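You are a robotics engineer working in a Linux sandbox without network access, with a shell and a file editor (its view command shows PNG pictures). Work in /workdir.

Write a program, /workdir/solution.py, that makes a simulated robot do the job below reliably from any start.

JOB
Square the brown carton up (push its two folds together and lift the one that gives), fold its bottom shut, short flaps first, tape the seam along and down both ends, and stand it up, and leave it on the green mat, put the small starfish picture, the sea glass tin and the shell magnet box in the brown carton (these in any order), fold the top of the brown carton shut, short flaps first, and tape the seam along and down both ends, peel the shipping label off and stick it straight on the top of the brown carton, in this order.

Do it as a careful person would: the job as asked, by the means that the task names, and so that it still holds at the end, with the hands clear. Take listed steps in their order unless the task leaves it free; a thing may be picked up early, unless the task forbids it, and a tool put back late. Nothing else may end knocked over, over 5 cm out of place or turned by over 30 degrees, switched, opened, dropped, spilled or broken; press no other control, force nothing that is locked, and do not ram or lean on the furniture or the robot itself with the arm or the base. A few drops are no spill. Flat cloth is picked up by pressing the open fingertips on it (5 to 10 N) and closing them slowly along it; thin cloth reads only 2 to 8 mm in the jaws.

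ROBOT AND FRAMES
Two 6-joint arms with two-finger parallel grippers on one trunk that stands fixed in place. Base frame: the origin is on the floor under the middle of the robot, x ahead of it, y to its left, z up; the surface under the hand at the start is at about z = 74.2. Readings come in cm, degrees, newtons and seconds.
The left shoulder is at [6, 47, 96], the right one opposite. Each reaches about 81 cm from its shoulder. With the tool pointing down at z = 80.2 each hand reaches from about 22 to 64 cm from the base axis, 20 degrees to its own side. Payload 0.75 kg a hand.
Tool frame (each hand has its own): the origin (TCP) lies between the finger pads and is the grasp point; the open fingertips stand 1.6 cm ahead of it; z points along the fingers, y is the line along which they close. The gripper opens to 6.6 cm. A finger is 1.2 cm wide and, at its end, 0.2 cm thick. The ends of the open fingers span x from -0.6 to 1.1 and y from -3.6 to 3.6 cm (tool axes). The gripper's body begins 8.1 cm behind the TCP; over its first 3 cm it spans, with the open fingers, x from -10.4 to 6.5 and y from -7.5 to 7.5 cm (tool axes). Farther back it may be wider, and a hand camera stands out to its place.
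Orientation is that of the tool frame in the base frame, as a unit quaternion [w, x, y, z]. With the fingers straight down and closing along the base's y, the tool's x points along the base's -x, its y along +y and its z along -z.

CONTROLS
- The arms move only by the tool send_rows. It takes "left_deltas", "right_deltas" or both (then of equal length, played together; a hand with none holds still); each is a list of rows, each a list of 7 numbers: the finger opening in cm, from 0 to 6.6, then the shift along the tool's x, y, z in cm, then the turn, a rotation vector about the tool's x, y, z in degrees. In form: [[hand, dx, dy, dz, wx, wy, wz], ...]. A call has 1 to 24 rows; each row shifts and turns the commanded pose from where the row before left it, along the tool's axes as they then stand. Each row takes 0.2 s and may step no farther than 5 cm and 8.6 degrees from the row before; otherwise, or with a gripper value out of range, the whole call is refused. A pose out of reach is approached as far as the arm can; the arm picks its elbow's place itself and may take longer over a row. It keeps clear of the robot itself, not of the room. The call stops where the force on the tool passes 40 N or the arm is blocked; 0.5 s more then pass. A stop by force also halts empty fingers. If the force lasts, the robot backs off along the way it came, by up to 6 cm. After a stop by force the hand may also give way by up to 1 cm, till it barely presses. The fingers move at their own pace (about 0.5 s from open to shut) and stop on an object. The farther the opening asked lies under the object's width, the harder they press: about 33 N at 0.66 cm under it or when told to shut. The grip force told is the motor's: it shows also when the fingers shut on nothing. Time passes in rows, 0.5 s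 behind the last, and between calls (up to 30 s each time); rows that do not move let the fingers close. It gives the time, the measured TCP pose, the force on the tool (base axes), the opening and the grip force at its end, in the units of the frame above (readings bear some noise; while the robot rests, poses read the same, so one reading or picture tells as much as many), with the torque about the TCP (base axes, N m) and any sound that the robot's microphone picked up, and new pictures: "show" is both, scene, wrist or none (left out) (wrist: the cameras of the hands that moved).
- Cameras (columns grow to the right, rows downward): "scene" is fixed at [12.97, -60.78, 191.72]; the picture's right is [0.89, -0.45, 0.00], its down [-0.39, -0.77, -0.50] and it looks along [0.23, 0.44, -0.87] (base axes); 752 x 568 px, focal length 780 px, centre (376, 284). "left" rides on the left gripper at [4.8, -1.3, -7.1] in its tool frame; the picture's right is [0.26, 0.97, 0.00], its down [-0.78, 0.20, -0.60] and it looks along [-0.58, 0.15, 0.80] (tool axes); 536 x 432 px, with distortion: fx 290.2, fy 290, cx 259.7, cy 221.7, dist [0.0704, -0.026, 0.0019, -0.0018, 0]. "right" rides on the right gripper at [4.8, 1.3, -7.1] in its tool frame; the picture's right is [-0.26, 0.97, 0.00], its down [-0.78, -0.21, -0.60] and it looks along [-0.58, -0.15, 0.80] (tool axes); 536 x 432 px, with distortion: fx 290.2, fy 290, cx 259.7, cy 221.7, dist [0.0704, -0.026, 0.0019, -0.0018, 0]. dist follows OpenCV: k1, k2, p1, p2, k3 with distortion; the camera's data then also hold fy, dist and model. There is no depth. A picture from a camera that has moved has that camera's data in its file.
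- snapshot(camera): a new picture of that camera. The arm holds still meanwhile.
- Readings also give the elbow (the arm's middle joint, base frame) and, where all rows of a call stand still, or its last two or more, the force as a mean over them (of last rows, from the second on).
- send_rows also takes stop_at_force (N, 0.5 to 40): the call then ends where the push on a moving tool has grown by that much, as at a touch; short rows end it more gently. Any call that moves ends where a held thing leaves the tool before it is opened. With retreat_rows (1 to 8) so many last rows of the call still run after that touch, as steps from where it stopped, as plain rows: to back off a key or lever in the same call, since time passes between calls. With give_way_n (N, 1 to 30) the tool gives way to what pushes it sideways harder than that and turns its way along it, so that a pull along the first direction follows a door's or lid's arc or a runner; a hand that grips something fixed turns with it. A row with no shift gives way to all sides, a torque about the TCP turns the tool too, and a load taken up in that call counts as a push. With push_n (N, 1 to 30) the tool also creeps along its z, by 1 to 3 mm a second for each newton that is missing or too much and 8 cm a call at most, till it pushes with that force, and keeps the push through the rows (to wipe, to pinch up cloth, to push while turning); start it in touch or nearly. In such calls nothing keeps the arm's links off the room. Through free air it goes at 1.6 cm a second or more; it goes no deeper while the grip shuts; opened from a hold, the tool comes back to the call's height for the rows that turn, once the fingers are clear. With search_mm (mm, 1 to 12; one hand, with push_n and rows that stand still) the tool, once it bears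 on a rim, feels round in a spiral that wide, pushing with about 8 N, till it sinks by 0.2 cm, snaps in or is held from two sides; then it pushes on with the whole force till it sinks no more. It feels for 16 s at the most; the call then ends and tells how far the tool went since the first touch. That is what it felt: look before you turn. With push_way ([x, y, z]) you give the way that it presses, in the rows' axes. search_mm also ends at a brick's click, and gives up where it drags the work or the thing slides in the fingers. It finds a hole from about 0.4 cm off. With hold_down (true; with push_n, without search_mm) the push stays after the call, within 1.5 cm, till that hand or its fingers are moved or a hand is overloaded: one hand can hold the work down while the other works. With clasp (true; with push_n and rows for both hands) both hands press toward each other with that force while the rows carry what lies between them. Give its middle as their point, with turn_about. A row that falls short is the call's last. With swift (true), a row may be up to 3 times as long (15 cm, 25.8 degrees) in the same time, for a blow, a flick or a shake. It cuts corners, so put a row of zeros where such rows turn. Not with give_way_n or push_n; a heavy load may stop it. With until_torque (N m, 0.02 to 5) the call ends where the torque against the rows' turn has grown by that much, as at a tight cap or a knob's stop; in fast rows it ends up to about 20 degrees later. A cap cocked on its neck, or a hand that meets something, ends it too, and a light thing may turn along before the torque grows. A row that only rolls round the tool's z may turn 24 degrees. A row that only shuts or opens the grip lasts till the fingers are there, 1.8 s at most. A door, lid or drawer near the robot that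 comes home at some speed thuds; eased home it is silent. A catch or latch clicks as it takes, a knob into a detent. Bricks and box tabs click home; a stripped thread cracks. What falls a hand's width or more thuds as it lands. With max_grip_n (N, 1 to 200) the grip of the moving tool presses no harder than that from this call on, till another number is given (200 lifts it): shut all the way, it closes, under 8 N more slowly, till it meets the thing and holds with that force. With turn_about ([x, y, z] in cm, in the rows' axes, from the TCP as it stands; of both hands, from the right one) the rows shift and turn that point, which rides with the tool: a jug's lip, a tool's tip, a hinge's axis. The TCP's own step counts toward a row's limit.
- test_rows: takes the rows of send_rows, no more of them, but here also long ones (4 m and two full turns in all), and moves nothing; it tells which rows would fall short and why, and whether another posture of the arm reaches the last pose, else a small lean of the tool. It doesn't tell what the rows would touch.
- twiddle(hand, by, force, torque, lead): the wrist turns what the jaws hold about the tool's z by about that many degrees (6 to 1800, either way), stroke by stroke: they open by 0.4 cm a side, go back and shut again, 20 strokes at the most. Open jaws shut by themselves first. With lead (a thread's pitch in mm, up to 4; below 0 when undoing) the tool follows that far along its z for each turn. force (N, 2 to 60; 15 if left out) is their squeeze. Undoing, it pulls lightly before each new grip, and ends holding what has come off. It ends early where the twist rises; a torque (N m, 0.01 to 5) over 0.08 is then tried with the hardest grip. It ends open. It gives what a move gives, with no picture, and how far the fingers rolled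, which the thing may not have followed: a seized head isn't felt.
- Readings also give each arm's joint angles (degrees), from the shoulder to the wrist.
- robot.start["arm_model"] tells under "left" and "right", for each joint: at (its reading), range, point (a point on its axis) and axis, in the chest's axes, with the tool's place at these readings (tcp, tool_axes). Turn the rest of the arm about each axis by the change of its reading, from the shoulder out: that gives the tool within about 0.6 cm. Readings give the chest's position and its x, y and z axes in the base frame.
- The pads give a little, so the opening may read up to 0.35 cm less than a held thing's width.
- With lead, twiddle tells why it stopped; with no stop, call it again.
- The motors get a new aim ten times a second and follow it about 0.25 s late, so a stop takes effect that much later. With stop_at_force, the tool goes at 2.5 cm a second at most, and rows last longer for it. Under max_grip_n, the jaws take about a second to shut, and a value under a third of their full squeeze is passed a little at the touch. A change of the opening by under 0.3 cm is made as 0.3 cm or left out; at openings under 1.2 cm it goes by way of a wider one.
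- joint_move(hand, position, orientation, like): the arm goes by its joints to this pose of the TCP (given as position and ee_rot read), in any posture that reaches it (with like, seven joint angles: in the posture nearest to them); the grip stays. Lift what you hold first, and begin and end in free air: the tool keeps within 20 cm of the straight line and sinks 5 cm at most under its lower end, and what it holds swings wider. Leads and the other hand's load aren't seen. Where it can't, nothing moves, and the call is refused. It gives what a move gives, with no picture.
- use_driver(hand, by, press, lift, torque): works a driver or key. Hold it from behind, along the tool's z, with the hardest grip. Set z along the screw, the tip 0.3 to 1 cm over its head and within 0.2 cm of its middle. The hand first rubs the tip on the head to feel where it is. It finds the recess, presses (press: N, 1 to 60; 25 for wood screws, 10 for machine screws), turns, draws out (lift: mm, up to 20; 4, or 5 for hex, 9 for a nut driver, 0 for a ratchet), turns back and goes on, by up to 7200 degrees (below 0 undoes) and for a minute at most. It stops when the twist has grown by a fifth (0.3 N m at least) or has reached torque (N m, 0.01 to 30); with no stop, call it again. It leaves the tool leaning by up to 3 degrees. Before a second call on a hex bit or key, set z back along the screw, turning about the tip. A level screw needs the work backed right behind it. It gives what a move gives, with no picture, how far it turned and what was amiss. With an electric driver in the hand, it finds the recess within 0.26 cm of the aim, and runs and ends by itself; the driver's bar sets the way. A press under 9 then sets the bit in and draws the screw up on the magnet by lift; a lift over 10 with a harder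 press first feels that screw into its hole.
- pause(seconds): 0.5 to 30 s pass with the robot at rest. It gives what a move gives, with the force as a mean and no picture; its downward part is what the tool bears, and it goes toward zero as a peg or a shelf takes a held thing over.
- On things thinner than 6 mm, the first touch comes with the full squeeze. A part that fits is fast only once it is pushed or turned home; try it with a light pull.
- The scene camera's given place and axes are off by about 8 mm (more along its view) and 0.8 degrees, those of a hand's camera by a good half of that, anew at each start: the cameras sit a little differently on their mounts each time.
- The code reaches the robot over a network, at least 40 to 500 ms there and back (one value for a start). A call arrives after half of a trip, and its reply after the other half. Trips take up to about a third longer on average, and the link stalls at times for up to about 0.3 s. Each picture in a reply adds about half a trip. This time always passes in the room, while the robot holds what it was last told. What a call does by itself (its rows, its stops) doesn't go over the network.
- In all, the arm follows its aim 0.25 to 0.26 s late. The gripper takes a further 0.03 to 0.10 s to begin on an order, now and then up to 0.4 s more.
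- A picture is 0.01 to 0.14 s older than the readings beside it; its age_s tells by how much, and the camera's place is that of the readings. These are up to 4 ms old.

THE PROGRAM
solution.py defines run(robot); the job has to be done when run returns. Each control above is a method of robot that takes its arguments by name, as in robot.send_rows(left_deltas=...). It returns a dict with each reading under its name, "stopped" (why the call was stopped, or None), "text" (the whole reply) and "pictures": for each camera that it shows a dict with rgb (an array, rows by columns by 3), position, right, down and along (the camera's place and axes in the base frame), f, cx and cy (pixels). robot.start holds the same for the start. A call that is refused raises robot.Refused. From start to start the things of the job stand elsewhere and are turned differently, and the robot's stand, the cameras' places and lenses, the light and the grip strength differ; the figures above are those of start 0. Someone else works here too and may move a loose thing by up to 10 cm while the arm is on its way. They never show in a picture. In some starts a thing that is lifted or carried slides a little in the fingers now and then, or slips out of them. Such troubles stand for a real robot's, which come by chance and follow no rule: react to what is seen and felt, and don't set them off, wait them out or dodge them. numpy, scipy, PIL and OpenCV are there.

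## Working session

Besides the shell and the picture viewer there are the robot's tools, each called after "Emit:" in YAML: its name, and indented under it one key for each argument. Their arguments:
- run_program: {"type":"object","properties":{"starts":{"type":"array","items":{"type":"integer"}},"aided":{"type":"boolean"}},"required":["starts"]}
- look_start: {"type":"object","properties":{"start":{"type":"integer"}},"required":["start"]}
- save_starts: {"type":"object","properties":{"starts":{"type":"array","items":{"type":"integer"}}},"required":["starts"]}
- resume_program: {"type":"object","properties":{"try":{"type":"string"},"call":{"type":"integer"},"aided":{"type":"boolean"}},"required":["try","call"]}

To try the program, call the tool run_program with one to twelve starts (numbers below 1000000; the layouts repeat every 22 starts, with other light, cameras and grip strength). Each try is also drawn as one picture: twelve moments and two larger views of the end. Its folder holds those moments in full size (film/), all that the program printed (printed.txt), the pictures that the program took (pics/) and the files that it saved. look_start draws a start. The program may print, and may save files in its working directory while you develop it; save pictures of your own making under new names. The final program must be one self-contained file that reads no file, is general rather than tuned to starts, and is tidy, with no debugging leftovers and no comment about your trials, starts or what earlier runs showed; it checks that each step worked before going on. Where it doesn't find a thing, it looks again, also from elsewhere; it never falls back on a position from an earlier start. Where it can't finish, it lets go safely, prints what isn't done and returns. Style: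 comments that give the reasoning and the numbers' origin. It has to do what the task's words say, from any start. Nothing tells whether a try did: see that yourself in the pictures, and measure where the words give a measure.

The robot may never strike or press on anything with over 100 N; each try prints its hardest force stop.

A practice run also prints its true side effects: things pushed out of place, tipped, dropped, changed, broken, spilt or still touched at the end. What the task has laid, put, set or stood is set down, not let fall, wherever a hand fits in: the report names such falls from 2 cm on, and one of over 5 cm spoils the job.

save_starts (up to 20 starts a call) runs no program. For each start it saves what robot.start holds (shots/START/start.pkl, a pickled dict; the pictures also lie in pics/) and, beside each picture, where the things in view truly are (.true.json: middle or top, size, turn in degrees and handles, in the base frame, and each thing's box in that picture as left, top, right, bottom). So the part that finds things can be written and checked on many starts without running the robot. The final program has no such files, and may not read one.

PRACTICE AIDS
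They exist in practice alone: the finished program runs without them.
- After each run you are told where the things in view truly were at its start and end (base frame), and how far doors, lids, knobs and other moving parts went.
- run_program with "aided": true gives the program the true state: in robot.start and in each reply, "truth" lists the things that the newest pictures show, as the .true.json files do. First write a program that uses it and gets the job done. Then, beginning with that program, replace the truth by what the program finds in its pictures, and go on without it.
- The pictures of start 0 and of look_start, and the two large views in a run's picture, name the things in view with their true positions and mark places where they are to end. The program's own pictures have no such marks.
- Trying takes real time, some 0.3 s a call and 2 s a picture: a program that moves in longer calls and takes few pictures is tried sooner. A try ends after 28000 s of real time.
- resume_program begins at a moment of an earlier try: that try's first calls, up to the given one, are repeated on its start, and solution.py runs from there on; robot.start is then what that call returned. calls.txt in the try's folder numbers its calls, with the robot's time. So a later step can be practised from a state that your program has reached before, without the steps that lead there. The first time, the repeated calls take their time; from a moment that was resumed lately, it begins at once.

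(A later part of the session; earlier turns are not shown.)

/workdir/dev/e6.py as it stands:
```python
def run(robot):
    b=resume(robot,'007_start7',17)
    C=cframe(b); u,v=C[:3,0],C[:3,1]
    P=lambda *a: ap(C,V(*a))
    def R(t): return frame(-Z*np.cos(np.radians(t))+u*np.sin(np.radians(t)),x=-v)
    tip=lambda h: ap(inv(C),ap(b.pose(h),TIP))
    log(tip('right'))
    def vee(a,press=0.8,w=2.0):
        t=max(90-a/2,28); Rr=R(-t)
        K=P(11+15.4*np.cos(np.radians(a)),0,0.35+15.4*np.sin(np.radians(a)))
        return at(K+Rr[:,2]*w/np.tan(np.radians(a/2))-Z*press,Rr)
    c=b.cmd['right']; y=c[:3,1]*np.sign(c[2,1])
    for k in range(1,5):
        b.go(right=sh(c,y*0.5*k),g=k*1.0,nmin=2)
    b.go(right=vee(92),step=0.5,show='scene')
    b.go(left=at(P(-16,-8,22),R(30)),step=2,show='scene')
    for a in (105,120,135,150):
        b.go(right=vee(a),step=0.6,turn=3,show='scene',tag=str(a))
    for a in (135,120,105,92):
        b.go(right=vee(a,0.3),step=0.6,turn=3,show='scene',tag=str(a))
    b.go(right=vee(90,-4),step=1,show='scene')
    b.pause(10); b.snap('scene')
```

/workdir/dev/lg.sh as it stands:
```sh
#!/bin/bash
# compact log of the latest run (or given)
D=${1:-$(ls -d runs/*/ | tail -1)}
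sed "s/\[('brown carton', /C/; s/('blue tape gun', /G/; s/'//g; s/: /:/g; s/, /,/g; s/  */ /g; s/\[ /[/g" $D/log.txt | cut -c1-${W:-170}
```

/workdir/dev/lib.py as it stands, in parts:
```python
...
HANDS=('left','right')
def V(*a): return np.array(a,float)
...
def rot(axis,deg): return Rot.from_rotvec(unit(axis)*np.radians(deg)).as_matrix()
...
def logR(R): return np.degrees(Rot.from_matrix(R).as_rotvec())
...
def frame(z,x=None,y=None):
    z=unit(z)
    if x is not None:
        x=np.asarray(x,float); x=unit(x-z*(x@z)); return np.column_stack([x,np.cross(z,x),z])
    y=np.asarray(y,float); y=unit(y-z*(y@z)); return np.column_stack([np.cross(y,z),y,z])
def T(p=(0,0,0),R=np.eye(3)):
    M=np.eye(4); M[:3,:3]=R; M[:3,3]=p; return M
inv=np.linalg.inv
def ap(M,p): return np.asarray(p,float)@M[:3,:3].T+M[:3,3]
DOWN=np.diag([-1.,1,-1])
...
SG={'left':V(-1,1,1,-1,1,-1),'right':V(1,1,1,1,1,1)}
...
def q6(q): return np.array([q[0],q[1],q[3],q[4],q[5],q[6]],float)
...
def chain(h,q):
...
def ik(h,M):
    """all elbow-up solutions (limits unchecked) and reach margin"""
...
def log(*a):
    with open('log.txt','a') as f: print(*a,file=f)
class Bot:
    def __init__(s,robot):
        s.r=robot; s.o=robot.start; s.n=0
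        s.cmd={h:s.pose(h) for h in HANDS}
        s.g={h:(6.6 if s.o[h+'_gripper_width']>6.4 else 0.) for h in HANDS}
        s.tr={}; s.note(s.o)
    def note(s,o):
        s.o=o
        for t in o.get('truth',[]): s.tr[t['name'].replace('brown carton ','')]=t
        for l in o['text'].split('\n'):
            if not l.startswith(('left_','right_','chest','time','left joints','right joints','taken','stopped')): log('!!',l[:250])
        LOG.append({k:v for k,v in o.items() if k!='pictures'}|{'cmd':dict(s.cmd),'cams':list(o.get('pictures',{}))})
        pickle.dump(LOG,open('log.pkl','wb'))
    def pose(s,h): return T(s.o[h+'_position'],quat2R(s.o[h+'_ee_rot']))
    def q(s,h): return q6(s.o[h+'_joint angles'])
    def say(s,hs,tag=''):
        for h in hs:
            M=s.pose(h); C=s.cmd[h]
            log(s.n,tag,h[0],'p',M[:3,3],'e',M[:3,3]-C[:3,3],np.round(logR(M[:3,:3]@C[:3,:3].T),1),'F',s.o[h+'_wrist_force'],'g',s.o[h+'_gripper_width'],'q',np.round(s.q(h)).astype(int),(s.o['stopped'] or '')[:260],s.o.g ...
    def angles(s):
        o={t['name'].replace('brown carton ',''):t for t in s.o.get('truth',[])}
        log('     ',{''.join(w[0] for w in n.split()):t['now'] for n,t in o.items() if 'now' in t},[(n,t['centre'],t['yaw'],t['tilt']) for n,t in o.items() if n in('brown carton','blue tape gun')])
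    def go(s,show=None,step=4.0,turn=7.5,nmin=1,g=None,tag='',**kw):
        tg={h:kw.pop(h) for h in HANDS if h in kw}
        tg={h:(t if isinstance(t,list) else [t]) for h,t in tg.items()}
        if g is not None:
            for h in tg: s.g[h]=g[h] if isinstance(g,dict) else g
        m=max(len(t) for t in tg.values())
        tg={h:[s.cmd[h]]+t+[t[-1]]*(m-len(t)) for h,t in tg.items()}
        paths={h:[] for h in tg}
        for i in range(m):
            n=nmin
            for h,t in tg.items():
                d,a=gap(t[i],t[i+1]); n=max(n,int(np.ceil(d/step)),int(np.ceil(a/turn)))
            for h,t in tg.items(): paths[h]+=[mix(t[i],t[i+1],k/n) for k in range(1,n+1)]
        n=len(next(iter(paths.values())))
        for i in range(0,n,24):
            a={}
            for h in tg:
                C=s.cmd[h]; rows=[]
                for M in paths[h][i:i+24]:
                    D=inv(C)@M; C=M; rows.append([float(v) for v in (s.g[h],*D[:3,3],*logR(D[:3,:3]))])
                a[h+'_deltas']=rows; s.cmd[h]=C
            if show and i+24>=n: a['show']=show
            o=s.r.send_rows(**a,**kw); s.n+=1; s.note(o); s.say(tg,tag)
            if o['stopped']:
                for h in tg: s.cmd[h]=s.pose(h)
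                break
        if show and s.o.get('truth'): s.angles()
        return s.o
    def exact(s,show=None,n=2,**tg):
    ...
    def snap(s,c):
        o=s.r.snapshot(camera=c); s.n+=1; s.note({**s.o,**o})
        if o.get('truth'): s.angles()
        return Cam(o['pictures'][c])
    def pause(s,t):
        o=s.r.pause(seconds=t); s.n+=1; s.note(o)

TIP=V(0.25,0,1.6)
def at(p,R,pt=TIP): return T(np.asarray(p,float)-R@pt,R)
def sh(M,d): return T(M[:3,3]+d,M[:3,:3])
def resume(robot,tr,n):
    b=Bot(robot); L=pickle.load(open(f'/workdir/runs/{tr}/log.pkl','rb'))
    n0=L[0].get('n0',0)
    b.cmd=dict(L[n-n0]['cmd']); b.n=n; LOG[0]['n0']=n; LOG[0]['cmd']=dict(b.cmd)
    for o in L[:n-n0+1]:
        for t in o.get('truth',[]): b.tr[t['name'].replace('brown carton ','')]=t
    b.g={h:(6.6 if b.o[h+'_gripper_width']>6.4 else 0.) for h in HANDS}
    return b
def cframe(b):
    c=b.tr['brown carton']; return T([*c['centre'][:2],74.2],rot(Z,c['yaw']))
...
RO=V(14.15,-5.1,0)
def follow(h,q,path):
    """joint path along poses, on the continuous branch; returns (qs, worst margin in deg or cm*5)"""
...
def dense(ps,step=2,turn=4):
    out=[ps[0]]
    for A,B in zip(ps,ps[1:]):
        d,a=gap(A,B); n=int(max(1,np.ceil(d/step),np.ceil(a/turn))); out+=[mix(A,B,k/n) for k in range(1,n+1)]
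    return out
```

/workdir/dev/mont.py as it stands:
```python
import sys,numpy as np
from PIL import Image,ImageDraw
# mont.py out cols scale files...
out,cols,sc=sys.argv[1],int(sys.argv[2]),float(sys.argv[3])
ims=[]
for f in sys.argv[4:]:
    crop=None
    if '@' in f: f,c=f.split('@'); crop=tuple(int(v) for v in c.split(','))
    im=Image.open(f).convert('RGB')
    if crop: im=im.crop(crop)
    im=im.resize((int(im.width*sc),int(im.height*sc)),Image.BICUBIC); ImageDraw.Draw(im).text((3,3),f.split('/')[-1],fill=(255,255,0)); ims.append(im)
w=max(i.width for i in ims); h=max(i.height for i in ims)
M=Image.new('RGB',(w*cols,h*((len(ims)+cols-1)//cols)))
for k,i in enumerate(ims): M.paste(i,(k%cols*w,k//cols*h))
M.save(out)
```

```bash
cd /workdir; dev/lg.sh
```

```text
[12.34 0.29 15.57]
18 r p [47.86 -14.31 90.84] e [0.35 -0.31 0.96] [1. -0.5 -1. ] F [-1.4,-3.0,6.7] g 1.04 q [25 25 97 58 45 -4] 
19 r p [47.68 -13.78 90.77] e [0.12 -0.13 0.53] [0.7 -0.2 -0.3] F [-1.9,-2.1,0.5] g 2.0 q [26 26 96 57 45 -4] 
20 r p [47.65 -13.61 90.86] e [0.04 -0.31 0.27] [0.7 0.1 -0.5] F [-3.1,-1.9,0.6] g 3.0 q [26 26 96 57 45 -2] 
21 r p [47.69 -13.28 91.21] e [0.03 -0.33 0.26] [0.3 0.2 -0.2] F [-2.2,-3.1,0.4] g 4.03 q [26 26 95 55 45 -1] 
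22 r p [48.26 -11.66 89.76] e [0.11 -0.21 0.86] [0.9 -0.2 -0.6] F [-5.0,-8.9,6.9] g 4.48 q [28 29 92 56 43 0] 
 {lw:94.4,rw:94.4,ltf:0.0,bw:85.6,rbf:0.0,rtf:-0.0,bbf:0.0,btf:0.0,fbf:0.1} C[49.5,-1.4,74.6],-99.0,1),G[49.0,-42.3,76.9],17.0,0)]
23 l p [47.88 12.8 83.62] e [3.41 -3.71 -13.97] [-7.6 2.4 0.4] F [0.2,0.2,0.2] g 0.0 q [27 40 82 46 56 -8] stopped in row 7 (right hand):the held thing left the tool; the
 {lw:88.5,lbf:0.0,rw:88.5,ltf:0.0,bw:91.5,rbf:0.0,rtf:-0.0,bbf:0.0,btf:0.0,fbf:0.1} C[49.0,0.2,74.4],-94.0,0),G[49.0,-42.3,76.9],17.0,0)]
24 105 r p [49.36 -9.1 90.28] e [0.72 -0.79 1.6 ] [1.1 -0.8 -1.3] F [-2.8,-5.9,1.2] g 3.92 q [32 32 82 41 45 18] 
 {lw:99.3,lbf:0.0,rw:99.3,ltf:0.0,bw:80.7,rbf:0.0,rtf:-0.0,bbf:0.0,btf:0.0,fbf:0.1} C[49.7,-0.3,74.4],-93.0,0)]
25 120 r p [50.94 -6.74 89.77] e [1.74 -1.92 2.3 ] [1. -1.8 -1.6] F [-6.0,-16.1,7.3] g 4.0 q [35 39 68 26 52 33] 
 {lw:114.0,lbf:0.0,rw:114.0,ltf:0.0,bw:66.0,rbf:0.0,rtf:-0.0,bbf:0.0,btf:0.0,fbf:0.1,ftf:0.2} C[51.1,-1.4,74.8],-91.0,2)]
26 135 r p [52.69 -5.15 88.09] e [3.02 -3.34 2.77] [-0.1 -2. -2.7] F [-9.4,-29.0,13.2] g 4.33 q [36 46 57 21 56 39] 
 {lw:135.0,lbf:0.0,rw:135.0,bw:45.0,ltf:0.0,rbf:0.0,rtf:-0.0,bbf:0.0,btf:0.0,fbf:0.1,ftf:0.2} C[52.7,-3.5,75.8],-88.0,7)]
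!! stops so far:1,the hardest at 41 N
27 150 r p [54.7 -3.97 88.16] e [4.67 -4.45 5.77] [1.3 -3.9 -4. ] F [1.2,-0.9,7.6] g 4.03 q [36 50 50 20 56 41] stopped in row 7 (right hand):the force on the tool passed
 {lw:135.0,lbf:0.0,rw:135.0,ltf:1.8,bw:45.0,rbf:0.0,rtf:-0.0,bbf:0.0,btf:0.0,fbf:0.1,ftf:0.2} C[54.6,-2.0,75.7],-85.0,7)]
!! stops so far:1,the hardest at 41 N
28 135 r p [52.19 -3.25 87.98] e [2.52 -1.44 2.16] [1.5 -2.4 -2.8] F [9.5,-4.6,13.2] g 4.11 q [38 47 56 21 54 40] 
 {lw:135.0,lbf:0.0,rw:135.0,ltf:1.4,bw:45.0,rbf:0.0,rtf:-0.0,bbf:0.0,btf:0.0,fbf:1.1,ftf:0.2} C[52.6,-1.4,75.8],-92.0,7)]
!! stops so far:1,the hardest at 41 N
29 120 r p [49.2 -4.65 87.43] e [0. 0.17 -0.54] [-0.4 0.1 0.1] F [4.5,3.0,2.9] g 4.07 q [38 42 66 26 52 34] 
 {lw:134.9,rw:134.9,lbf:0.0,ltf:1.2,rbf:0.0,bw:45.1,rtf:-0.0,bbf:0.0,fbf:1.1,btf:0.0,ftf:0.2} C[49.6,-3.1,75.2],-97.0,5)]
!! stops so far:1,the hardest at 41 N
30 105 r p [48.42 -8.03 88.28] e [-0.22 0.28 -0.9 ] [-0.4 0.5 0.4] F [3.3,3.8,0.5] g 4.07 q [34 35 81 40 45 18] 
 {lw:121.2,rw:121.2,lbf:0.0,rbf:0.0,ltf:1.1,rtf:-0.0,bw:58.8,bbf:0.0,btf:0.0,fbf:1.1,ftf:0.2} C[49.1,-3.9,74.4],-98.0,0)]
!! stops so far:1,the hardest at 41 N
31 92 r p [48.02 -11.09 89.03] e [-0.13 0.36 -0.37] [0.4 0.4 0.4] F [3.9,2.6,2.3] g 4.11 q [29 30 92 55 43 1] 
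 {rw:110.2,lw:110.2,lbf:0.0,rbf:0.0,rtf:-0.0,bw:69.8,ltf:1.1,bbf:0.0,btf:0.0,fbf:1.1,ftf:0.2} C[48.9,-4.1,74.4],-98.0,0)]
!! stops so far:1,the hardest at 41 N
32 r p [47.69 -11.88 92.07] e [-0.38 0.04 -1.6 ] [-0.5 1.2 0.3] F [-0.1,1.0,-1.8] g 4.03 q [28 26 92 52 46 5] 
 {lw:102.7,rw:102.7,bw:77.3,lbf:0.0,rbf:0.0,ltf:1.1,rtf:-0.0,bbf:0.0,btf:0.0,fbf:1.1} C[48.9,-4.1,74.4],-98.0,0)]
!! stops so far:1,the hardest at 41 N
 {lw:101.0,rw:101.0,bw:79.0,lbf:0.0,ltf:1.1,rbf:0.0,rtf:-0.0,bbf:0.0,btf:0.0,fbf:1.1} C[48.9,-4.0,74.4],-98.0,0)]
```

```bash
cd /workdir; ls runs/014_start7/pics | grep png | tr '\n' ' '; python3 dev/mont.py tmp/m.png 3 0.6 $(ls runs/014_start7/pics/*scene.png | sed -n '2p;4p;5p;6p;9p;12p')
```

```text
023_scene.png 028_scene.png 029_scene.png 030_scene.png 031_scene.png 032_scene.png 033_scene.png 034_scene.png 035_scene.png 036_scene.png 037_scene.png 038_scene.png 041_scene.png 
```

View /workdir/tmp/m.png

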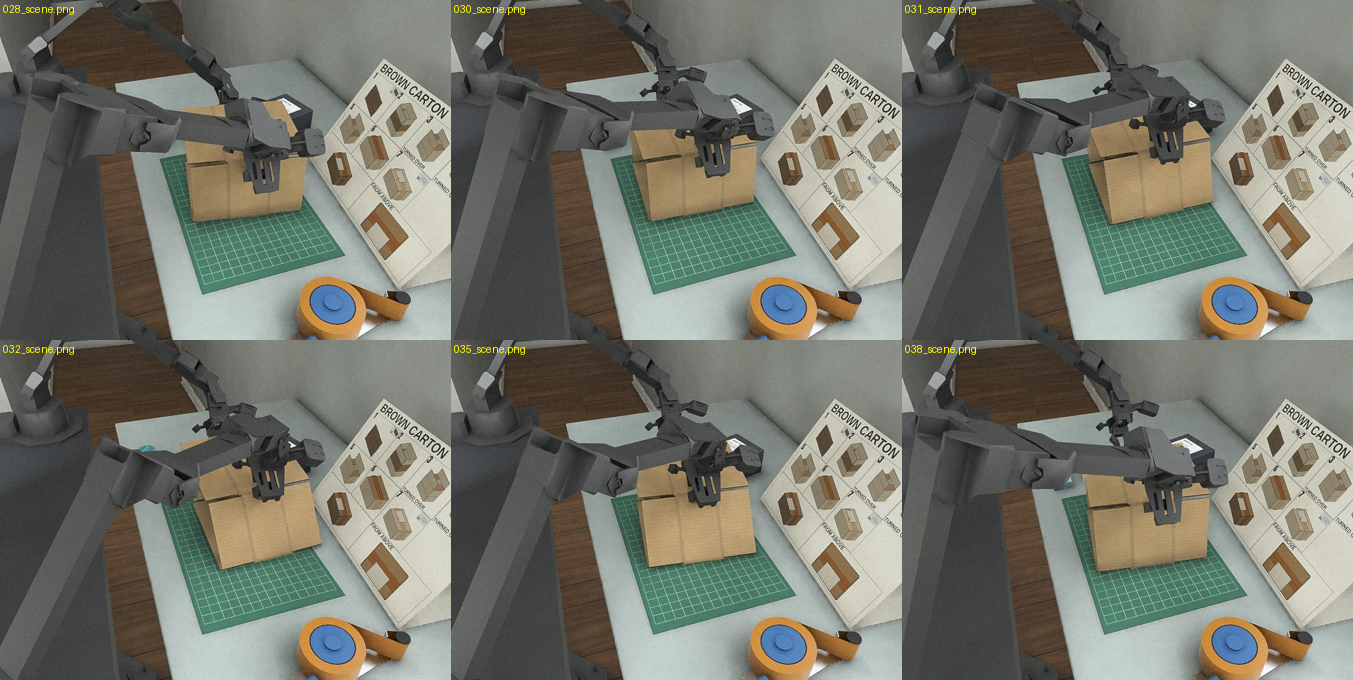

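```bash
cd /workdir; python3 - <<'E'
s=open('dev/lib.py').read()
s=s.replace("""            if o['stopped']:
                for h in tg: s.cmd[h]=s.pose(h)
                break
""","""            if o['stopped']:
                for h in tg: s.cmd[h]=s.pose(h)
                if 'held thing left' in o['stopped'] and m==1: return s.go(show,step,turn,nmin,g,tag,**{h:t[-1] for h,t in tg.items()},**kw)
                break
""")
s=s.replace("'taken','stopped')","'taken','stopped','stops so far')")
s=s.replace("""log('     ',{''.join(w[0] for w in n.split()):t['now'] for n,t in o.items() if 'now' in t},[(n,t['centre'],t['yaw'],t['tilt']) for n,t in o.items() if n in('brown carton','blue tape gun')])""",
"""log('     ',' '.join(''.join(w[0] for w in n.split()[:2])+':%.0f'%t['now'] for n,t in sorted(o.items()) if 'now' in t and abs(t['now'])>1.5 and n not in('right wall','back wall')),[(n,t['centre'],t['yaw'],t['tilt']) for n,t in o.items() if n in s.watch])""")
s=s.replace("class Bot:\n","class Bot:\n    watch=('brown carton',)\n")
s=s.replace("""log(s.n,tag,h[0],'p',M[:3,3],'e',M[:3,3]-C[:3,3],np.round(logR(M[:3,:3]@C[:3,:3].T),1),'F',s.o[h+'_wrist_force'],'g',s.o[h+'_gripper_width'],'q',np.round(s.q(h)).astype(int),""","""log(s.n,tag,h[0],np.round(M[:3,3],1),'e',np.round(M[:3,3]-C[:3,3],1),'F',np.round(s.o[h+'_wrist_force']).astype(int),'g%.1f'%s.o[h+'_gripper_width'],""")
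open('dev/lib.py','w').write(s)
s=open('dev/e6.py').read()
s=s.replace("(105,120,135,150)","(105,120,128)").replace("(135,120,105,92)","(115,100,90)").replace("b.go(right=vee(90,-4),step=1,show='scene')","b.go(right=sh(b.cmd['right'],u*2+Z*2),step=1,show='scene'); b.go(right=sh(b.cmd['right'],u*8+Z*6),step=1,show='scene')").replace("P(-16,-8,22),R(30)","P(-26,-4,22),R(30)").replace("b.pause(10)","b.pause(25)")
open('dev/e6.py','w').write(s)
E
cat dev/lib.py dev/e6.py > solution.py
```

```text
(no output)
```

Emit:
resume_program:
  try: "007_start7"
  call: 17
  aided: true

```text
start 7: the program ran to its end; ended at 82 s after 17 calls; force stops 0; side effects: none; picture: runs/015_start7/film.png
truly, at the start (base frame, cm): brown carton middle [47.6, -3.5, 74.4], turned -98.0 degrees; green mat top [47.8, -6.5, 74.2], turned -90.0 degrees; small starfish picture middle [34.0, 24.7, 75.6], turned -88.0 degrees; brown carton inside top [43.4, -2.9, 82.0], turned -98.0 degrees; sea glass tin middle [33.1, 36.7, 75.8], turned 51.0 degrees; shell magnet box middle [43.6, 24.9, 75.6], turned -105.0 degrees; shipping label middle [67.3, 18.4, 81.5], turned -74.0 degrees; brown carton left bottom flap middle [39.9, 1.1, 75.0], turned to 0.0 degrees (shut 90.0, open 0.0); brown carton back bottom flap middle [37.0, -17.1, 75.3], turned to 0.0 degrees (shut 90.0, open 0.0); brown carton front bottom flap middle [39.0, -2.3, 74.4], turned to 0.0 degrees (shut 90.0, open 0.0); brown carton right bottom flap middle [36.9, -20.7, 74.6], turned to -0.0 degrees (shut 90.0, open 0.0); brown carton left wall middle [48.1, 0.0, 75.0], turned to 2.0 degrees (shut 90.0, open 0.0); brown carton back wall middle [45.5, -18.3, 75.3], turned to 178.0 degrees (shut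 90.0, open 0.0); brown carton right wall middle [45.0, -21.8, 74.6], turned to 2.0 degrees (shut 90.0, open 0.0); brown carton left top flap middle [56.2, -1.1, 75.0], turned to 0.0 degrees (shut 90.0, open 0.0); label feeder middle [69.8, 19.1, 77.7], turned -74.0 degrees
truly, at the end (base frame, cm): brown carton middle [50.8, 10.3, 74.4], turned -97.0 degrees; green mat top [47.8, -6.5, 74.2], turned -90.0 degrees; small starfish picture middle [34.0, 24.7, 75.6], turned -88.0 degrees; shipping label middle [67.4, 18.5, 82.3], turned -74.0 degrees; brown carton left wall middle [51.5, 15.7, 79.7], turned to 41.2 degrees (shut 90.0, open 0.0); brown carton right wall middle [48.6, -6.4, 79.4], turned to 41.2 degrees (shut 90.0, open 0.0); brown carton back wall middle [49.3, -0.9, 84.6], turned to 138.8 degrees (shut 90.0, open 0.0); brown carton right bottom flap middle [40.5, -5.3, 79.4], turned to 0.0 degrees (shut 90.0, open 0.0); brown carton right top flap middle [56.8, -7.4, 79.4], turned to -0.0 degrees (shut 90.0, open 0.0); brown carton back bottom flap middle [40.8, 0.2, 84.6], turned to 0.0 degrees (shut 90.0, open 0.0); brown carton back top flap middle [57.9, -2.0, 84.6], turned to 0.0 degrees (shut 90.0, open 0.0); brown carton front bottom flap middle [42.2, 11.4, 74.4], turned to 0.1 degrees (shut 90.0, open 0.0); label feeder middle [69.8, 19.1, 77.7], turned -74.0 degrees; blue tape gun middle [49.0, -42.3, 76.9], turned 17.0 degrees; carton leaflet middle [78.7, -18.6, 87.3], turned -94.0 degrees
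truly, parts that move: brown carton left bottom flap turns from 90 (shut) to 0 (open) degrees: 0 at the start, 0 to 0 on the way, 0 at the end; brown carton back bottom flap turns from 90 (shut) to 0 (open) degrees: 0 at the start, 0 to 0 on the way, 0 at the end; brown carton front bottom flap turns from 90 (shut) to 0 (open) degrees: 0 at the start, 0 to 0.1 on the way, 0.1 at the end; brown carton right bottom flap turns from 90 (shut) to 0 (open) degrees: -0 at the start, -0 to -0 on the way, 0 at the end; brown carton left wall turns from 90 (shut) to 0 (open) degrees: 2 at the start, 2 to 94.4 on the way, 41.2 at the end; brown carton back wall turns from 90 (shut) to 0 (open) degrees: 178 at the start, 85.6 to 178 on the way, 138.8 at the end; brown carton right wall turns from 90 (shut) to 0 (open) degrees: 2 at the start, 2 to 94.4 on the way, 41.2 at the end; brown carton left top flap turns from 90 (shut) to 0 (open) degrees: 0 at the start, 0 to 0 on the way, 0 at the end
```

```bash
cd /workdir; dev/lg.sh
```

```text
[12.34 0.29 15.57]
18 r [47.9 -14.3 90.8] e [0.4 -0.3 1. ] F [-1 -3 7] g1.0 
19 r [47.7 -13.8 90.8] e [0.1 -0.1 0.5] F [-2 -2 0] g2.0 
20 r [47.6 -13.6 90.8] e [0. -0.3 0.2] F [-3 -2 1] g3.0 
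21 r [47.6 -13.3 91. ] e [-0.1 -0.4 0.1] F [-2 -3 0] g4.0 
22 r [48.3 -11.6 89.7] e [0.2 -0.2 0.8] F [-4 -9 9] g4.5 
 lw:94 C[49.5,-1.4,74.5],-99.0,1)]
23 l [50.2 13.8 79.2] e [0.2 -12. -18.4] F [-2 1 0] g0.0 stopped in row 5 (right hand):the held thing left the tool; the commanded pose is now the measured one 
24 l [49.8 25.6 96. ] e [-0.2 -0.1 -1.6] F [0 -1 -2] g0.0 
 lw:91 C[49.6,-0.5,74.4],-98.0,0)]
25 105 r [49. -8.5 90.3] e [0.4 -0.2 1.6] F [-3 -2 -1] g4.0 
 lw:61 C[51.1,9.1,74.4],-97.0,0)]
26 120 r [49.7 -4.9 90. ] e [0.5 -0.1 2.5] F [-6 -5 5] g4.1 
 lw:72 C[51.1,9.4,74.4],-97.0,0)]
27 128 r [50. -2.8 90.5] e [0.5 0.3 4.1] F [-9 -6 14] g4.2 
 lw:80 C[51.1,9.4,74.4],-97.0,0)]
28 115 r [49.7 -6. 89.5] e [0.7 -0.1 1.1] F [4 -1 7] g4.0 
 lw:67 C[51.1,9.4,74.4],-97.0,0)]
29 100 r [48.6 -9.5 88.9] e [0.1 0. -0.5] F [3 2 -1] g4.0 
 lw:52 C[50.8,10.3,74.4],-97.0,0)]
30 90 r [48.1 -11.9 89.1] e [0. 0. -0.3] F [4 3 -1] g4.0 
 lw:41 C[50.8,10.3,74.4],-97.0,0)]
31 r [48. -13.9 91.1] e [0.2 0. -0.2] F [3 2 -1] g4.0 
 lw:41 C[50.8,10.3,74.4],-97.0,0)]
32 r [46.7 -21.8 97.3] e [0.2 0.1 -0.1] F [4 1 0] g4.0 
 lw:41 C[50.8,10.3,74.4],-97.0,0)]
 lw:41 C[50.8,10.3,74.4],-97.0,0)]
```

```bash
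cd /workdir; cat > dev/jfit.py <<'E'
import sys,glob; sys.path.insert(0,'dev')
from lib import *
def jac(h,q):
    ch=chain(h,q); p=ch[-1][:3,3]; ax=[2,1,1,2,1,2]
    return np.column_stack([np.r_[np.cross(ch[i][:3,ax[i]],p-ch[i][:3,3])/100,ch[i][:3,ax[i]]]*SG[h][i] for i in range(6)])
D=[]
for f in sorted(glob.glob('runs/*/log.pkl')):
    L=pickle.load(open(f,'rb'))
    for a,o in zip(L,L[1:]):
        if 'cmd' not in o or o.get('stopped') or 'reach' in o['text']: continue
        for h in HANDS:
            if np.allclose(a['cmd'][h],o['cmd'][h]): continue
            q=q6(o[h+'_joint angles']); qc=follow(h,q,[o['cmd'][h]])[0][0]; qp=q6(a[h+'_joint angles'])
            tau=jac(h,q).T@np.r_[o[h+'_wrist_force'],o[h+'_torque']]
            if np.abs(q-qc).max()<12: D.append(np.r_[q-qc,tau,np.sign(q-qp)*(np.abs(q-qp)>0.3),q])
D=np.array(D); print(len(D))
im=np.full((600,1200,3),255,np.uint8)
for j in range(6):
    A=np.column_stack([D[:,j],np.ones(len(D)),D[:,12+j]]); c=np.linalg.lstsq(A,D[:,6+j],rcond=None)[0]
    print(j,'Nm/deg,off,dir',np.round(c,3),'rms',np.std(A@c-D[:,6+j]).round(3),'range',D[:,j].min().round(1),D[:,j].max().round(1))
    ox,oy=200+400*(j%3),150+300*(j//3); sx=180/np.abs(D[:,j]).max(); sy=140/np.abs(D[:,6+j]).max()
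    cv2.line(im,(ox-190,oy),(ox+190,oy),(0,0,0)); cv2.line(im,(ox,oy-140),(ox,oy+140),(0,0,0))
    cv2.putText(im,'j%d x%.1f y%.2f'%(j,np.abs(D[:,j]).max(),np.abs(D[:,6+j]).max()),(ox-190,oy-125),0,0.5,(0,0,0))
    for d in D: cv2.circle(im,(int(ox+d[j]*sx),int(oy-d[6+j]*sy)),2,[(0,150,0),(0,0,255),(255,0,0)][int(d[12+j])],-1)
cv2.imwrite('tmp/m.png',im)
E
python3 dev/jfit.py
```

```text
154
0 Nm/deg,off,dir [ 2.01 -0.31  0.01] rms 1.294 range -6.6 0.8
1 Nm/deg,off,dir [ 2.23 -1.    1.77] rms 1.522 range -3.4 2.8
2 Nm/deg,off,dir [2.55 0.27 0.09] rms 1.126 range -1.6 1.1
3 Nm/deg,off,dir [ 0.63 -0.4   0.16] rms 0.526 range -3.0 1.7
4 Nm/deg,off,dir [ 1.56 -0.44  0.24] rms 0.974 range -0.8 1.6
5 Nm/deg,off,dir [0.14 0.   0.04] rms 0.085 range -2.5 2.6
```

View /workdir/tmp/m.png

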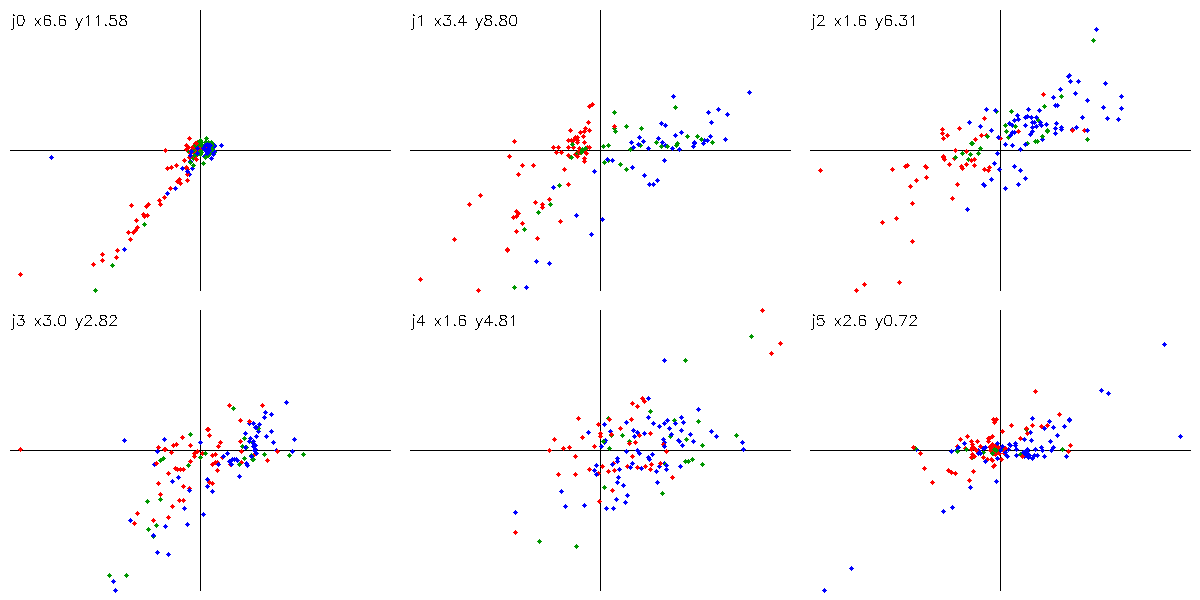

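```bash
cd /workdir
cat > dev/e6.py <<'E'
def run(robot):
    b=resume(robot,'007_start7',17)
    C=cframe(b); u,v=C[:3,0],C[:3,1]
    P=lambda *a: ap(C,V(*a))
    def R(t): return frame(-Z*np.cos(np.radians(t))+u*np.sin(np.radians(t)),x=-v)
    tip=lambda h: ap(inv(C),ap(b.pose(h),TIP))
    rad=lambda a: u*np.cos(np.radians(a))+Z*np.sin(np.radians(a))
    def vee(a,press=0.8,w=2.0):
        t=max(90-a/2,28); Rr=R(-t)
        return at(P(11,0,0.35)+rad(a)*(15.4-press)+Rr[:,2]*w/np.tan(np.radians(a/2)),Rr)
    c=b.cmd['right']; y=c[:3,1]*np.sign(c[2,1])
    for k in range(1,5):
        b.go(right=sh(c,y*0.5*k),g=k*1.0,nmin=2)
    F=lambda: V(*b.o['right_wrist_force'])
    p=1.0
    for k in range(4):
        b.go(right=vee(92,p),step=0.5); p+=np.clip((14-F()[2])/8,-1,1)
    b.snap('scene')
    b.go(left=at(P(-26,-4,22),R(30)),step=2,show='scene')
    for a in range(98,146,6):
        b.go(right=vee(a,p),step=0.6,turn=3,show='scene' if a%12==2 else None,tag=str(a)); p+=np.clip((14-F()@rad(a))/12,-1,1)
        log('      p %.1f Fr %.1f Ft %.1f'%(p,F()@rad(a),F()@rad(a+90)))
    b.pause(5); b.snap('scene')
    for a in (125,110,95,85):
        b.go(right=vee(a,1.0),step=0.6,turn=3,show='scene',tag=str(a))
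    b.go(right=sh(b.cmd['right'],u*2+Z*2),step=1); b.go(right=sh(b.cmd['right'],u*8+Z*6),step=1,show='scene')
    b.pause(25); b.snap('scene')
E
cat dev/lib.py dev/e6.py > solution.py
```

```text
(no output)
```

Emit:
resume_program:
  try: "007_start7"
  call: 17
  aided: true

```text
start 7: the program ran to its end; ended at 98 s after 29 calls; force stops 0; side effects: none; picture: runs/016_start7/film.png
truly, at the start (base frame, cm): brown carton middle [47.6, -3.5, 74.4], turned -98.0 degrees; green mat top [47.8, -6.5, 74.2], turned -90.0 degrees; small starfish picture middle [34.0, 24.7, 75.6], turned -88.0 degrees; brown carton inside top [43.4, -2.9, 82.0], turned -98.0 degrees; sea glass tin middle [33.1, 36.7, 75.8], turned 51.0 degrees; shell magnet box middle [43.6, 24.9, 75.6], turned -105.0 degrees; shipping label middle [67.3, 18.4, 81.5], turned -74.0 degrees; brown carton left bottom flap middle [39.9, 1.1, 75.0], turned to 0.0 degrees (shut 90.0, open 0.0); brown carton back bottom flap middle [37.0, -17.1, 75.3], turned to 0.0 degrees (shut 90.0, open 0.0); brown carton front bottom flap middle [39.0, -2.3, 74.4], turned to 0.0 degrees (shut 90.0, open 0.0); brown carton right bottom flap middle [36.9, -20.7, 74.6], turned to -0.0 degrees (shut 90.0, open 0.0); brown carton left wall middle [48.1, 0.0, 75.0], turned to 2.0 degrees (shut 90.0, open 0.0); brown carton back wall middle [45.5, -18.3, 75.3], turned to 178.0 degrees (shut 90.0, open 0.0); brown carton right wall middle [45.0, -21.8, 74.6], turned to 2.0 degrees (shut 90.0, open 0.0); brown carton left top flap middle [56.2, -1.1, 75.0], turned to 0.0 degrees (shut 90.0, open 0.0); label feeder middle [69.8, 19.1, 77.7], turned -74.0 degrees
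truly, at the end (base frame, cm): brown carton middle [50.5, 15.6, 74.4], turned -93.0 degrees; green mat top [47.8, -6.5, 74.2], turned -90.0 degrees; sea glass tin middle [33.1, 36.7, 75.8], turned 51.0 degrees; shell magnet box middle [43.2, 31.0, 75.6], turned -93.0 degrees; shipping label middle [67.7, 18.5, 82.7], turned -74.0 degrees; brown carton left wall middle [50.8, 21.3, 79.9], turned to 44.1 degrees (shut 90.0, open 0.0); brown carton back wall middle [49.9, 4.8, 85.2], turned to 135.9 degrees (shut 90.0, open 0.0); brown carton back bottom flap middle [41.3, 5.3, 85.2], turned to 0.0 degrees (shut 90.0, open 0.0); brown carton back top flap middle [58.6, 4.4, 85.2], turned to 0.0 degrees (shut 90.0, open 0.0); brown carton front bottom flap middle [41.9, 16.0, 74.4], turned to 0.1 degrees (shut 90.0, open 0.0); brown carton front top flap middle [59.1, 15.1, 74.4], turned to 0.2 degrees (shut 90.0, open 0.0); blue tape gun middle [49.0, -42.3, 76.9], turned 17.0 degrees; brown carton right wall middle [49.6, -0.9, 79.7], turned to 44.1 degrees (shut 90.0, open 0.0); brown carton right bottom flap middle [41.4, -0.5, 79.6], turned to 0.0 degrees (shut 90.0, open 0.0); label feeder middle [69.8, 19.1, 77.7], turned -74.0 degrees; brown carton right top flap middle [57.9, -1.3, 79.6], turned to -0.0 degrees (shut 90.0, open 0.0)
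truly, parts that move: brown carton left bottom flap turns from 90 (shut) to 0 (open) degrees: 0 at the start, 0 to 0 on the way, 0 at the end; brown carton back bottom flap turns from 90 (shut) to 0 (open) degrees: 0 at the start, 0 to 0 on the way, 0 at the end; brown carton front bottom flap turns from 90 (shut) to 0 (open) degrees: 0 at the start, 0 to 0.1 on the way, 0.1 at the end; brown carton right bottom flap turns from 90 (shut) to 0 (open) degrees: -0 at the start, -0 to -0 on the way, 0 at the end; brown carton left wall turns from 90 (shut) to 0 (open) degrees: 2 at the start, 2 to 98.2 on the way, 44.1 at the end; brown carton back wall turns from 90 (shut) to 0 (open) degrees: 178 at the start, 81.8 to 178 on the way, 135.9 at the end; brown carton right wall turns from 90 (shut) to 0 (open) degrees: 2 at the start, 2 to 98.2 on the way, 44.1 at the end; brown carton left top flap turns from 90 (shut) to 0 (open) degrees: 0 at the start, 0 to 0.1 on the way, 0.1 at the end
```

```bash
cd /workdir; dev/lg.sh
```

```text
18 r [47.9 -14.3 90.8] e [0.4 -0.3 1. ] F [-1 -3 7] g1.0 
19 r [47.7 -13.7 90.8] e [0.1 -0.1 0.6] F [-3 -2 3] g1.2 
20 r [47.5 -13.6 90.8] e [-0.1 -0.3 0.2] F [-3 -2 0] g3.0 
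21 r [47.6 -13.3 91. ] e [-0.1 -0.3 0.1] F [-2 -3 0] g4.0 
22 r [48.1 -11.8 89.9] e [-0. -0.3 1.2] F [-7 -8 8] g4.0 
23 r [48.4 -11.8 89.8] e [0.2 -0.3 1.9] F [-9 -11 14] g4.1 
24 r [48.4 -11.8 89.8] e [0.3 -0.3 1.9] F [-8 -11 13] g4.1 
25 r [48.5 -11.8 89.8] e [0.4 -0.3 2. ] F [-9 -12 14] g4.1 
 lw:96 C[49.5,-1.6,74.6],-98.0,1)]
27 l [50.2 15.4 81.4] e [0.2 -10.4 -16.1] F [-1 0 0] g0.0 stopped in row 6 (right hand):the held thing left the tool; the commanded pose is now the measured one 
28 l [49.8 25.8 96. ] e [-0.1 0. -1.5] F [0 0 -2] g0.0 
 lw:98 C[49.4,-1.5,74.4],-97.0,0)]
29 98 r [48.8 -10.3 90.2] e [0.5 -0. 2.4] F [-2 -2 0] g4.0 
 lw:68 C[50.4,5.9,74.4],-97.0,0)]
 p 2.9 Fr -0.6 Ft -2.2
30 104 r [49.1 -9.2 89.2] e [0.6 0. 2.5] F [-4 -3 1] g4.0 
 p 3.9 Fr -0.2 Ft -3.5
31 110 r [49.3 -8.4 88.2] e [0.7 0. 2.7] F [-4 -4 2] g4.0 
 lw:58 C[51.0,9.0,74.4],-97.0,0)]
 p 4.9 Fr 0.1 Ft -4.6
32 116 r [49.4 -7.8 87.1] e [0.7 0. 2.8] F [-4 -3 1] g4.0 
 p 5.9 Fr -0.6 Ft -4.1
33 122 r [49.5 -7.4 86. ] e [0.7 0.1 2.9] F [-5 -6 3] g4.1 
 lw:43 C[50.5,12.8,74.4],-93.0,0)]
 p 6.9 Fr -1.1 Ft -6.6
34 128 r [49.4 -7.1 84.6] e [0.6 0.2 2.8] F [-4 -4 2] g4.1 
 p 7.9 Fr -0.7 Ft -4.7
35 134 r [49.6 -7. 83.7] e [0.8 0.4 3. ] F [0 -1 2] g4.1 
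 lw:32 C[50.5,15.0,74.4],-93.0,0)]
 p 8.9 Fr 0.3 Ft -2.2
36 140 r [49.6 -7. 82.7] e [0.8 0.6 3.2] F [0 -1 2] g4.1 
 p 9.9 Fr 0.3 Ft -2.3
 lw:26 C[50.5,15.6,74.4],-93.0,0)]
39 125 r [49.7 -4.4 88. ] e [0.5 -0.1 1.1] F [-2 -1 -2] g4.0 
 lw:46 C[50.5,15.5,74.4],-93.0,1)]
40 110 r [49. -7.3 88.6] e [0.3 0.1 0.3] F [4 3 -1] g4.0 
 lw:44 C[50.5,15.6,74.4],-93.0,0)]
41 95 r [48.5 -10.6 89.2] e [0.3 0.2 0.4] F [4 2 -2] g4.0 
 lw:44 C[50.5,15.6,74.4],-93.0,0)]
42 85 r [48.3 -12.9 89.1] e [0.4 0.2 0.6] F [4 2 -2] g4.0 
 lw:44 C[50.5,15.6,74.4],-93.0,0)]
43 r [47.9 -14.8 91.1] e [0.3 0.2 0.6] F [3 2 -1] g4.0 
44 r [46.7 -23. 97.1] e [0.3 -0.1 0.6] F [4 0 0] g4.0 
 lw:44 C[50.5,15.6,74.4],-93.0,0)]
 lw:44 C[50.5,15.6,74.4],-93.0,0)]
```

```bash
cd /workdir; cat > dev/e6.py <<'E'
def run(robot):
    b=resume(robot,'007_start7',17)
    C=cframe(b); u,v=C[:3,0],C[:3,1]
    P=lambda *a: ap(C,V(*a))
    def R(t): return frame(-Z*np.cos(np.radians(t))+u*np.sin(np.radians(t)),x=-v)
    tip=lambda h: ap(inv(C),ap(b.pose(h),TIP))
    log(tip('left'),tip('right'))
    def L(be,pre=0.5): 
        a=np.radians(be); return at(P(11-22.3*np.cos(a)+pre,0,22.3*np.sin(a)+1),R(45+be/4))
    def Rr(be): return at(P(11,0,14.0),R(-45-be/4))
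    for be in (6,12,20,28,36,42,47):
        b.go(left=L(be),right=Rr(be),step=0.6,turn=3,show='scene',tag=str(be)); log('      ',tip('left'),tip('right'))
    b.pause(5)
    for be in (30,15,5,0):
        b.go(left=L(be,0),right=Rr(be),step=0.6,turn=3,show='scene',tag=str(be))
    b.go(right=sh(b.cmd['right'],u*3),step=0.5); b.go(right=sh(b.cmd['right'],u*8+Z*4),left=sh(b.cmd['left'],-u*5+Z*6),step=1,show='scene')
    b.pause(25); b.snap('scene')
E
cat dev/lib.py dev/e6.py > solution.py
```

```text
(no output)
```

Emit:
resume_program:
  try: "007_start7"
  call: 17
  aided: true

```text
start 7: the program ran to its end; ended at 86 s after 16 calls; force stops 0; side effects: none; picture: runs/017_start7/film.png
truly, at the start (base frame, cm): brown carton middle [47.6, -3.5, 74.4], turned -98.0 degrees; green mat top [47.8, -6.5, 74.2], turned -90.0 degrees; small starfish picture middle [34.0, 24.7, 75.6], turned -88.0 degrees; brown carton inside top [43.4, -2.9, 82.0], turned -98.0 degrees; sea glass tin middle [33.1, 36.7, 75.8], turned 51.0 degrees; shell magnet box middle [43.6, 24.9, 75.6], turned -105.0 degrees; shipping label middle [67.3, 18.4, 81.5], turned -74.0 degrees; brown carton left bottom flap middle [39.9, 1.1, 75.0], turned to 0.0 degrees (shut 90.0, open 0.0); brown carton back bottom flap middle [37.0, -17.1, 75.3], turned to 0.0 degrees (shut 90.0, open 0.0); brown carton front bottom flap middle [39.0, -2.3, 74.4], turned to 0.0 degrees (shut 90.0, open 0.0); brown carton right bottom flap middle [36.9, -20.7, 74.6], turned to -0.0 degrees (shut 90.0, open 0.0); brown carton left wall middle [48.1, 0.0, 75.0], turned to 2.0 degrees (shut 90.0, open 0.0); brown carton back wall middle [45.5, -18.3, 75.3], turned to 178.0 degrees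 (shut 90.0, open 0.0); brown carton right wall middle [45.0, -21.8, 74.6], turned to 2.0 degrees (shut 90.0, open 0.0); brown carton left top flap middle [56.2, -1.1, 75.0], turned to 0.0 degrees (shut 90.0, open 0.0); label feeder middle [69.8, 19.1, 77.7], turned -74.0 degrees
truly, at the end (base frame, cm): brown carton middle [49.4, -1.4, 74.4], turned -99.0 degrees; sea glass tin middle [33.1, 36.7, 75.8], turned 51.0 degrees; shell magnet box middle [43.6, 24.9, 75.6], turned -105.0 degrees; shipping label middle [67.3, 18.4, 81.5], turned -74.0 degrees; brown carton left wall middle [50.7, 7.1, 81.7], turned to 69.8 degrees (shut 90.0, open 0.0); brown carton right wall middle [47.4, -15.1, 81.5], turned to 69.8 degrees (shut 90.0, open 0.0); brown carton right bottom flap middle [39.2, -13.8, 81.5], turned to 0.0 degrees (shut 90.0, open 0.0); brown carton right top flap middle [55.5, -16.3, 81.5], turned to -0.0 degrees (shut 90.0, open 0.0); brown carton back wall middle [48.6, -6.6, 88.8], turned to 110.2 degrees (shut 90.0, open 0.0); label feeder middle [69.8, 19.1, 77.7], turned -74.0 degrees; brown carton back bottom flap middle [40.1, -5.3, 88.8], turned to 0.0 degrees (shut 90.0, open 0.0); brown carton back top flap middle [57.2, -7.8, 88.8], turned to 0.0 degrees (shut 90.0, open 0.0); brown carton front top flap middle [57.9, -2.7, 74.4], turned to 0.1 degrees (shut 90.0, open 0.0); brown carton front bottom flap middle [40.9, -0.2, 74.4], turned to 0.1 degrees (shut 90.0, open 0.0); blue tape gun middle [49.0, -42.3, 76.9], turned 17.0 degrees; carton leaflet middle [78.7, -18.6, 87.3], turned -94.0 degrees
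truly, parts that move: brown carton left bottom flap turns from 90 (shut) to 0 (open) degrees: 0 at the start, 0 to 0 on the way, 0 at the end; brown carton back bottom flap turns from 90 (shut) to 0 (open) degrees: 0 at the start, 0 to 0 on the way, 0 at the end; brown carton front bottom flap turns from 90 (shut) to 0 (open) degrees: 0 at the start, 0 to 0.1 on the way, 0.1 at the end; brown carton right bottom flap turns from 90 (shut) to 0 (open) degrees: -0 at the start, -0 to -0 on the way, 0 at the end; brown carton left wall turns from 90 (shut) to 0 (open) degrees: 2 at the start, 2 to 135 on the way, 69.8 at the end; brown carton back wall turns from 90 (shut) to 0 (open) degrees: 178 at the start, 45 to 178 on the way, 110.2 at the end; brown carton right wall turns from 90 (shut) to 0 (open) degrees: 2 at the start, 2 to 135 on the way, 69.8 at the end; brown carton left top flap turns from 90 (shut) to 0 (open) degrees: 0 at the start, 0 to 0 on the way, 0 at the end
```

```bash
cd /workdir; dev/lg.sh
```

```text
[-10.99 0.42 0.37] [12.34 0.29 15.57]
18 6 l [51. 10.8 76.3] e [-0.6 0.4 -2.3] F [1 1 -3] g0.0 
18 6 r [48. -13.3 90.9] e [0.2 0. 1.6] F [-3 -2 10] g0.0 
 lw:94 C[48.9,-1.2,74.8],-96.0,2)]
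 [-11.04 -0.71 0.99] [10.93 0.17 15.63]
19 12 l [51.2 10.5 78.4] e [-0.4 0.5 -2.5] F [4 0 -4] g0.0 
19 12 r [48.1 -13. 90.8] e [0.3 0.3 1.5] F [0 0 8] g0.0 
 lw:102 C[49.0,-1.4,75.9],-97.0,8)]
 [-10.74 -0.48 3.14] [10.6 0.22 15.56]
20 20 l [51. 9.9 81.2] e [-0.4 0.7 -2.7] F [1 2 -2] g0.0 
20 20 r [48.1 -13.1 90.7] e [0.3 0.3 1.5] F [-1 -1 6] g0.0 
 lw:110 C[48.9,-1.7,77.3],-97.0,15)]
 [-10.11 -0.55 5.9 ] [10.63 0.23 15.5 ]
21 28 l [51. 8.9 83.8] e [-0.2 0.9 -2.8] F [0 2 -2] g0.0 
21 28 r [48.1 -13.2 90.6] e [0.3 0.3 1.4] F [-2 0 6] g0.0 
 lw:118 C[48.9,-2.3,78.7],-97.0,23)]
 [-9.03 -0.38 8.64] [10.67 0.29 15.42]
22 36 l [51.1 7.3 86.6] e [0.1 0.9 -2.7] F [0 3 -1] g0.0 
22 36 r [48.1 -13.3 90.5] e [0.3 0.2 1.3] F [0 0 6] g0.0 
 lw:126 C[49.0,-3.1,80.0],-98.0,31)]
 [-7.49 -0.05 11.42] [10.76 0.26 15.34]
23 42 l [51. 5.8 88.6] e [0.2 0.8 -2.4] F [-1 4 -2] g0.0 
23 42 r [48.1 -13.2 90.4] e [0.3 0.3 1.3] F [-1 0 5] g0.0 
 lw:134 C[48.9,-4.0,81.1],-98.0,38)]
 [-5.9 0.08 13.47] [10.68 0.22 15.28]
24 47 l [51.1 5. 89.6] e [0.5 1.4 -2.8] F [-1 6 -4] g0.0 
24 47 r [48.4 -13.8 90.3] e [0.6 -0.3 1.3] F [-4 -8 7] g0.0 
 lw:135 C[49.0,-4.3,81.6],-99.0,41)]
 [-5.19 0.28 14.46] [11.19 0.63 15.27]
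26 30 l [51.1 7.9 86.8] e [-0.1 -0.2 -0.6] F [2 -1 -2] g0.0 
26 30 r [48. -13.2 90.5] e [0.2 0.3 1.3] F [0 0 12] g0.0 
 lw:125 C[49.2,-2.9,79.9],-98.0,30)]
27 15 l [51.8 10.1 82.8] e [0.2 -0.2 0.7] F [1 0 2] g0.0 
27 15 r [48. -13. 90.7] e [0.2 0.4 1.4] F [0 0 13] g0.0 
 lw:111 C[49.3,-1.9,77.4],-98.0,16)]
28 5 l [51.6 11. 78.5] e [-0. 0.2 0.3] F [-4 4 1] g0.0 
28 5 r [48. -12.9 90.8] e [0.2 0.5 1.5] F [0 0 14] g0.0 
 lw:97 C[49.4,-1.4,74.8],-98.0,2)]
29 0 l [51.6 10.9 76.7] e [-0.1 -0. 0.3] F [-5 2 2] g0.0 
29 0 r [48. -13. 90.9] e [0.2 0.4 1.5] F [-2 -1 11] g0.0 
 lw:94 C[49.4,-1.4,74.4],-98.0,0)]
30 r [47.7 -15.5 90.8] e [0.3 0.7 1.4] F [-2 0 13] g0.0 
31 l [52.2 15.7 80.5] e [-0.3 -0.2 -1.8] F [4 -2 -2] g0.0 
31 r [46.2 -23.9 92.2] e [0.1 0.2 -1.1] F [3 1 -2] g0.0 
 lw:70 C[49.4,-1.4,74.4],-99.0,0)]
 lw:70 C[49.4,-1.4,74.4],-99.0,0)]
```

```bash
cd /workdir
cat > dev/ikgun.py <<'E'
import sys; sys.path.insert(0,'dev')
from lib import *
def gun(p,head,phi):
    t=rot(Z,head)@X; R=np.column_stack([-Z,-t,np.cross(-Z,-t)])@rot(Z,-phi)
    return T(np.asarray(p)-R@RO,R)
for flip in (0,180):
  for al in (0,20,37,60,80):
    H=T([-5.5,-1.7,0],rot(Y,-al)@DOWN@rot(Z,flip))
    for W in ((42,-6),):
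        out=[]
        for hd in range(0,360,15):
            t=rot(Z,hd)@X; w=99
            for z in (84.3,91.5):
                c=V(*W,z)
                path=dense([gun(c-t*12.2-Z*5,hd,40)@H,gun(c-t*12.2+Z*1.2,hd,10)@H,gun(c-t*9+Z*1.2,hd,-10)@H,gun(c+t*11+Z*1.2,hd,-20)@H,gun(c+t*12.2,hd,-80)@H,gun(c+t*12.2-Z*5,hd,-80)@H])
                w=min(w,max(follow('right',q,path)[1] for q in ik('right',path[0])[0]))
            if w>0: out.append('%d:%d'%(hd,w))
        print(flip,al,W,' '.join(out))
E
python3 dev/ikgun.py
```

```text
0 0 (42, -6) 
0 20 (42, -6) 
0 37 (42, -6) 
0 60 (42, -6) 
0 80 (42, -6) 
180 0 (42, -6) 135:14 150:19
180 20 (42, -6) 135:6 150:17
180 37 (42, -6) 150:0
180 60 (42, -6) 
180 80 (42, -6) 
```

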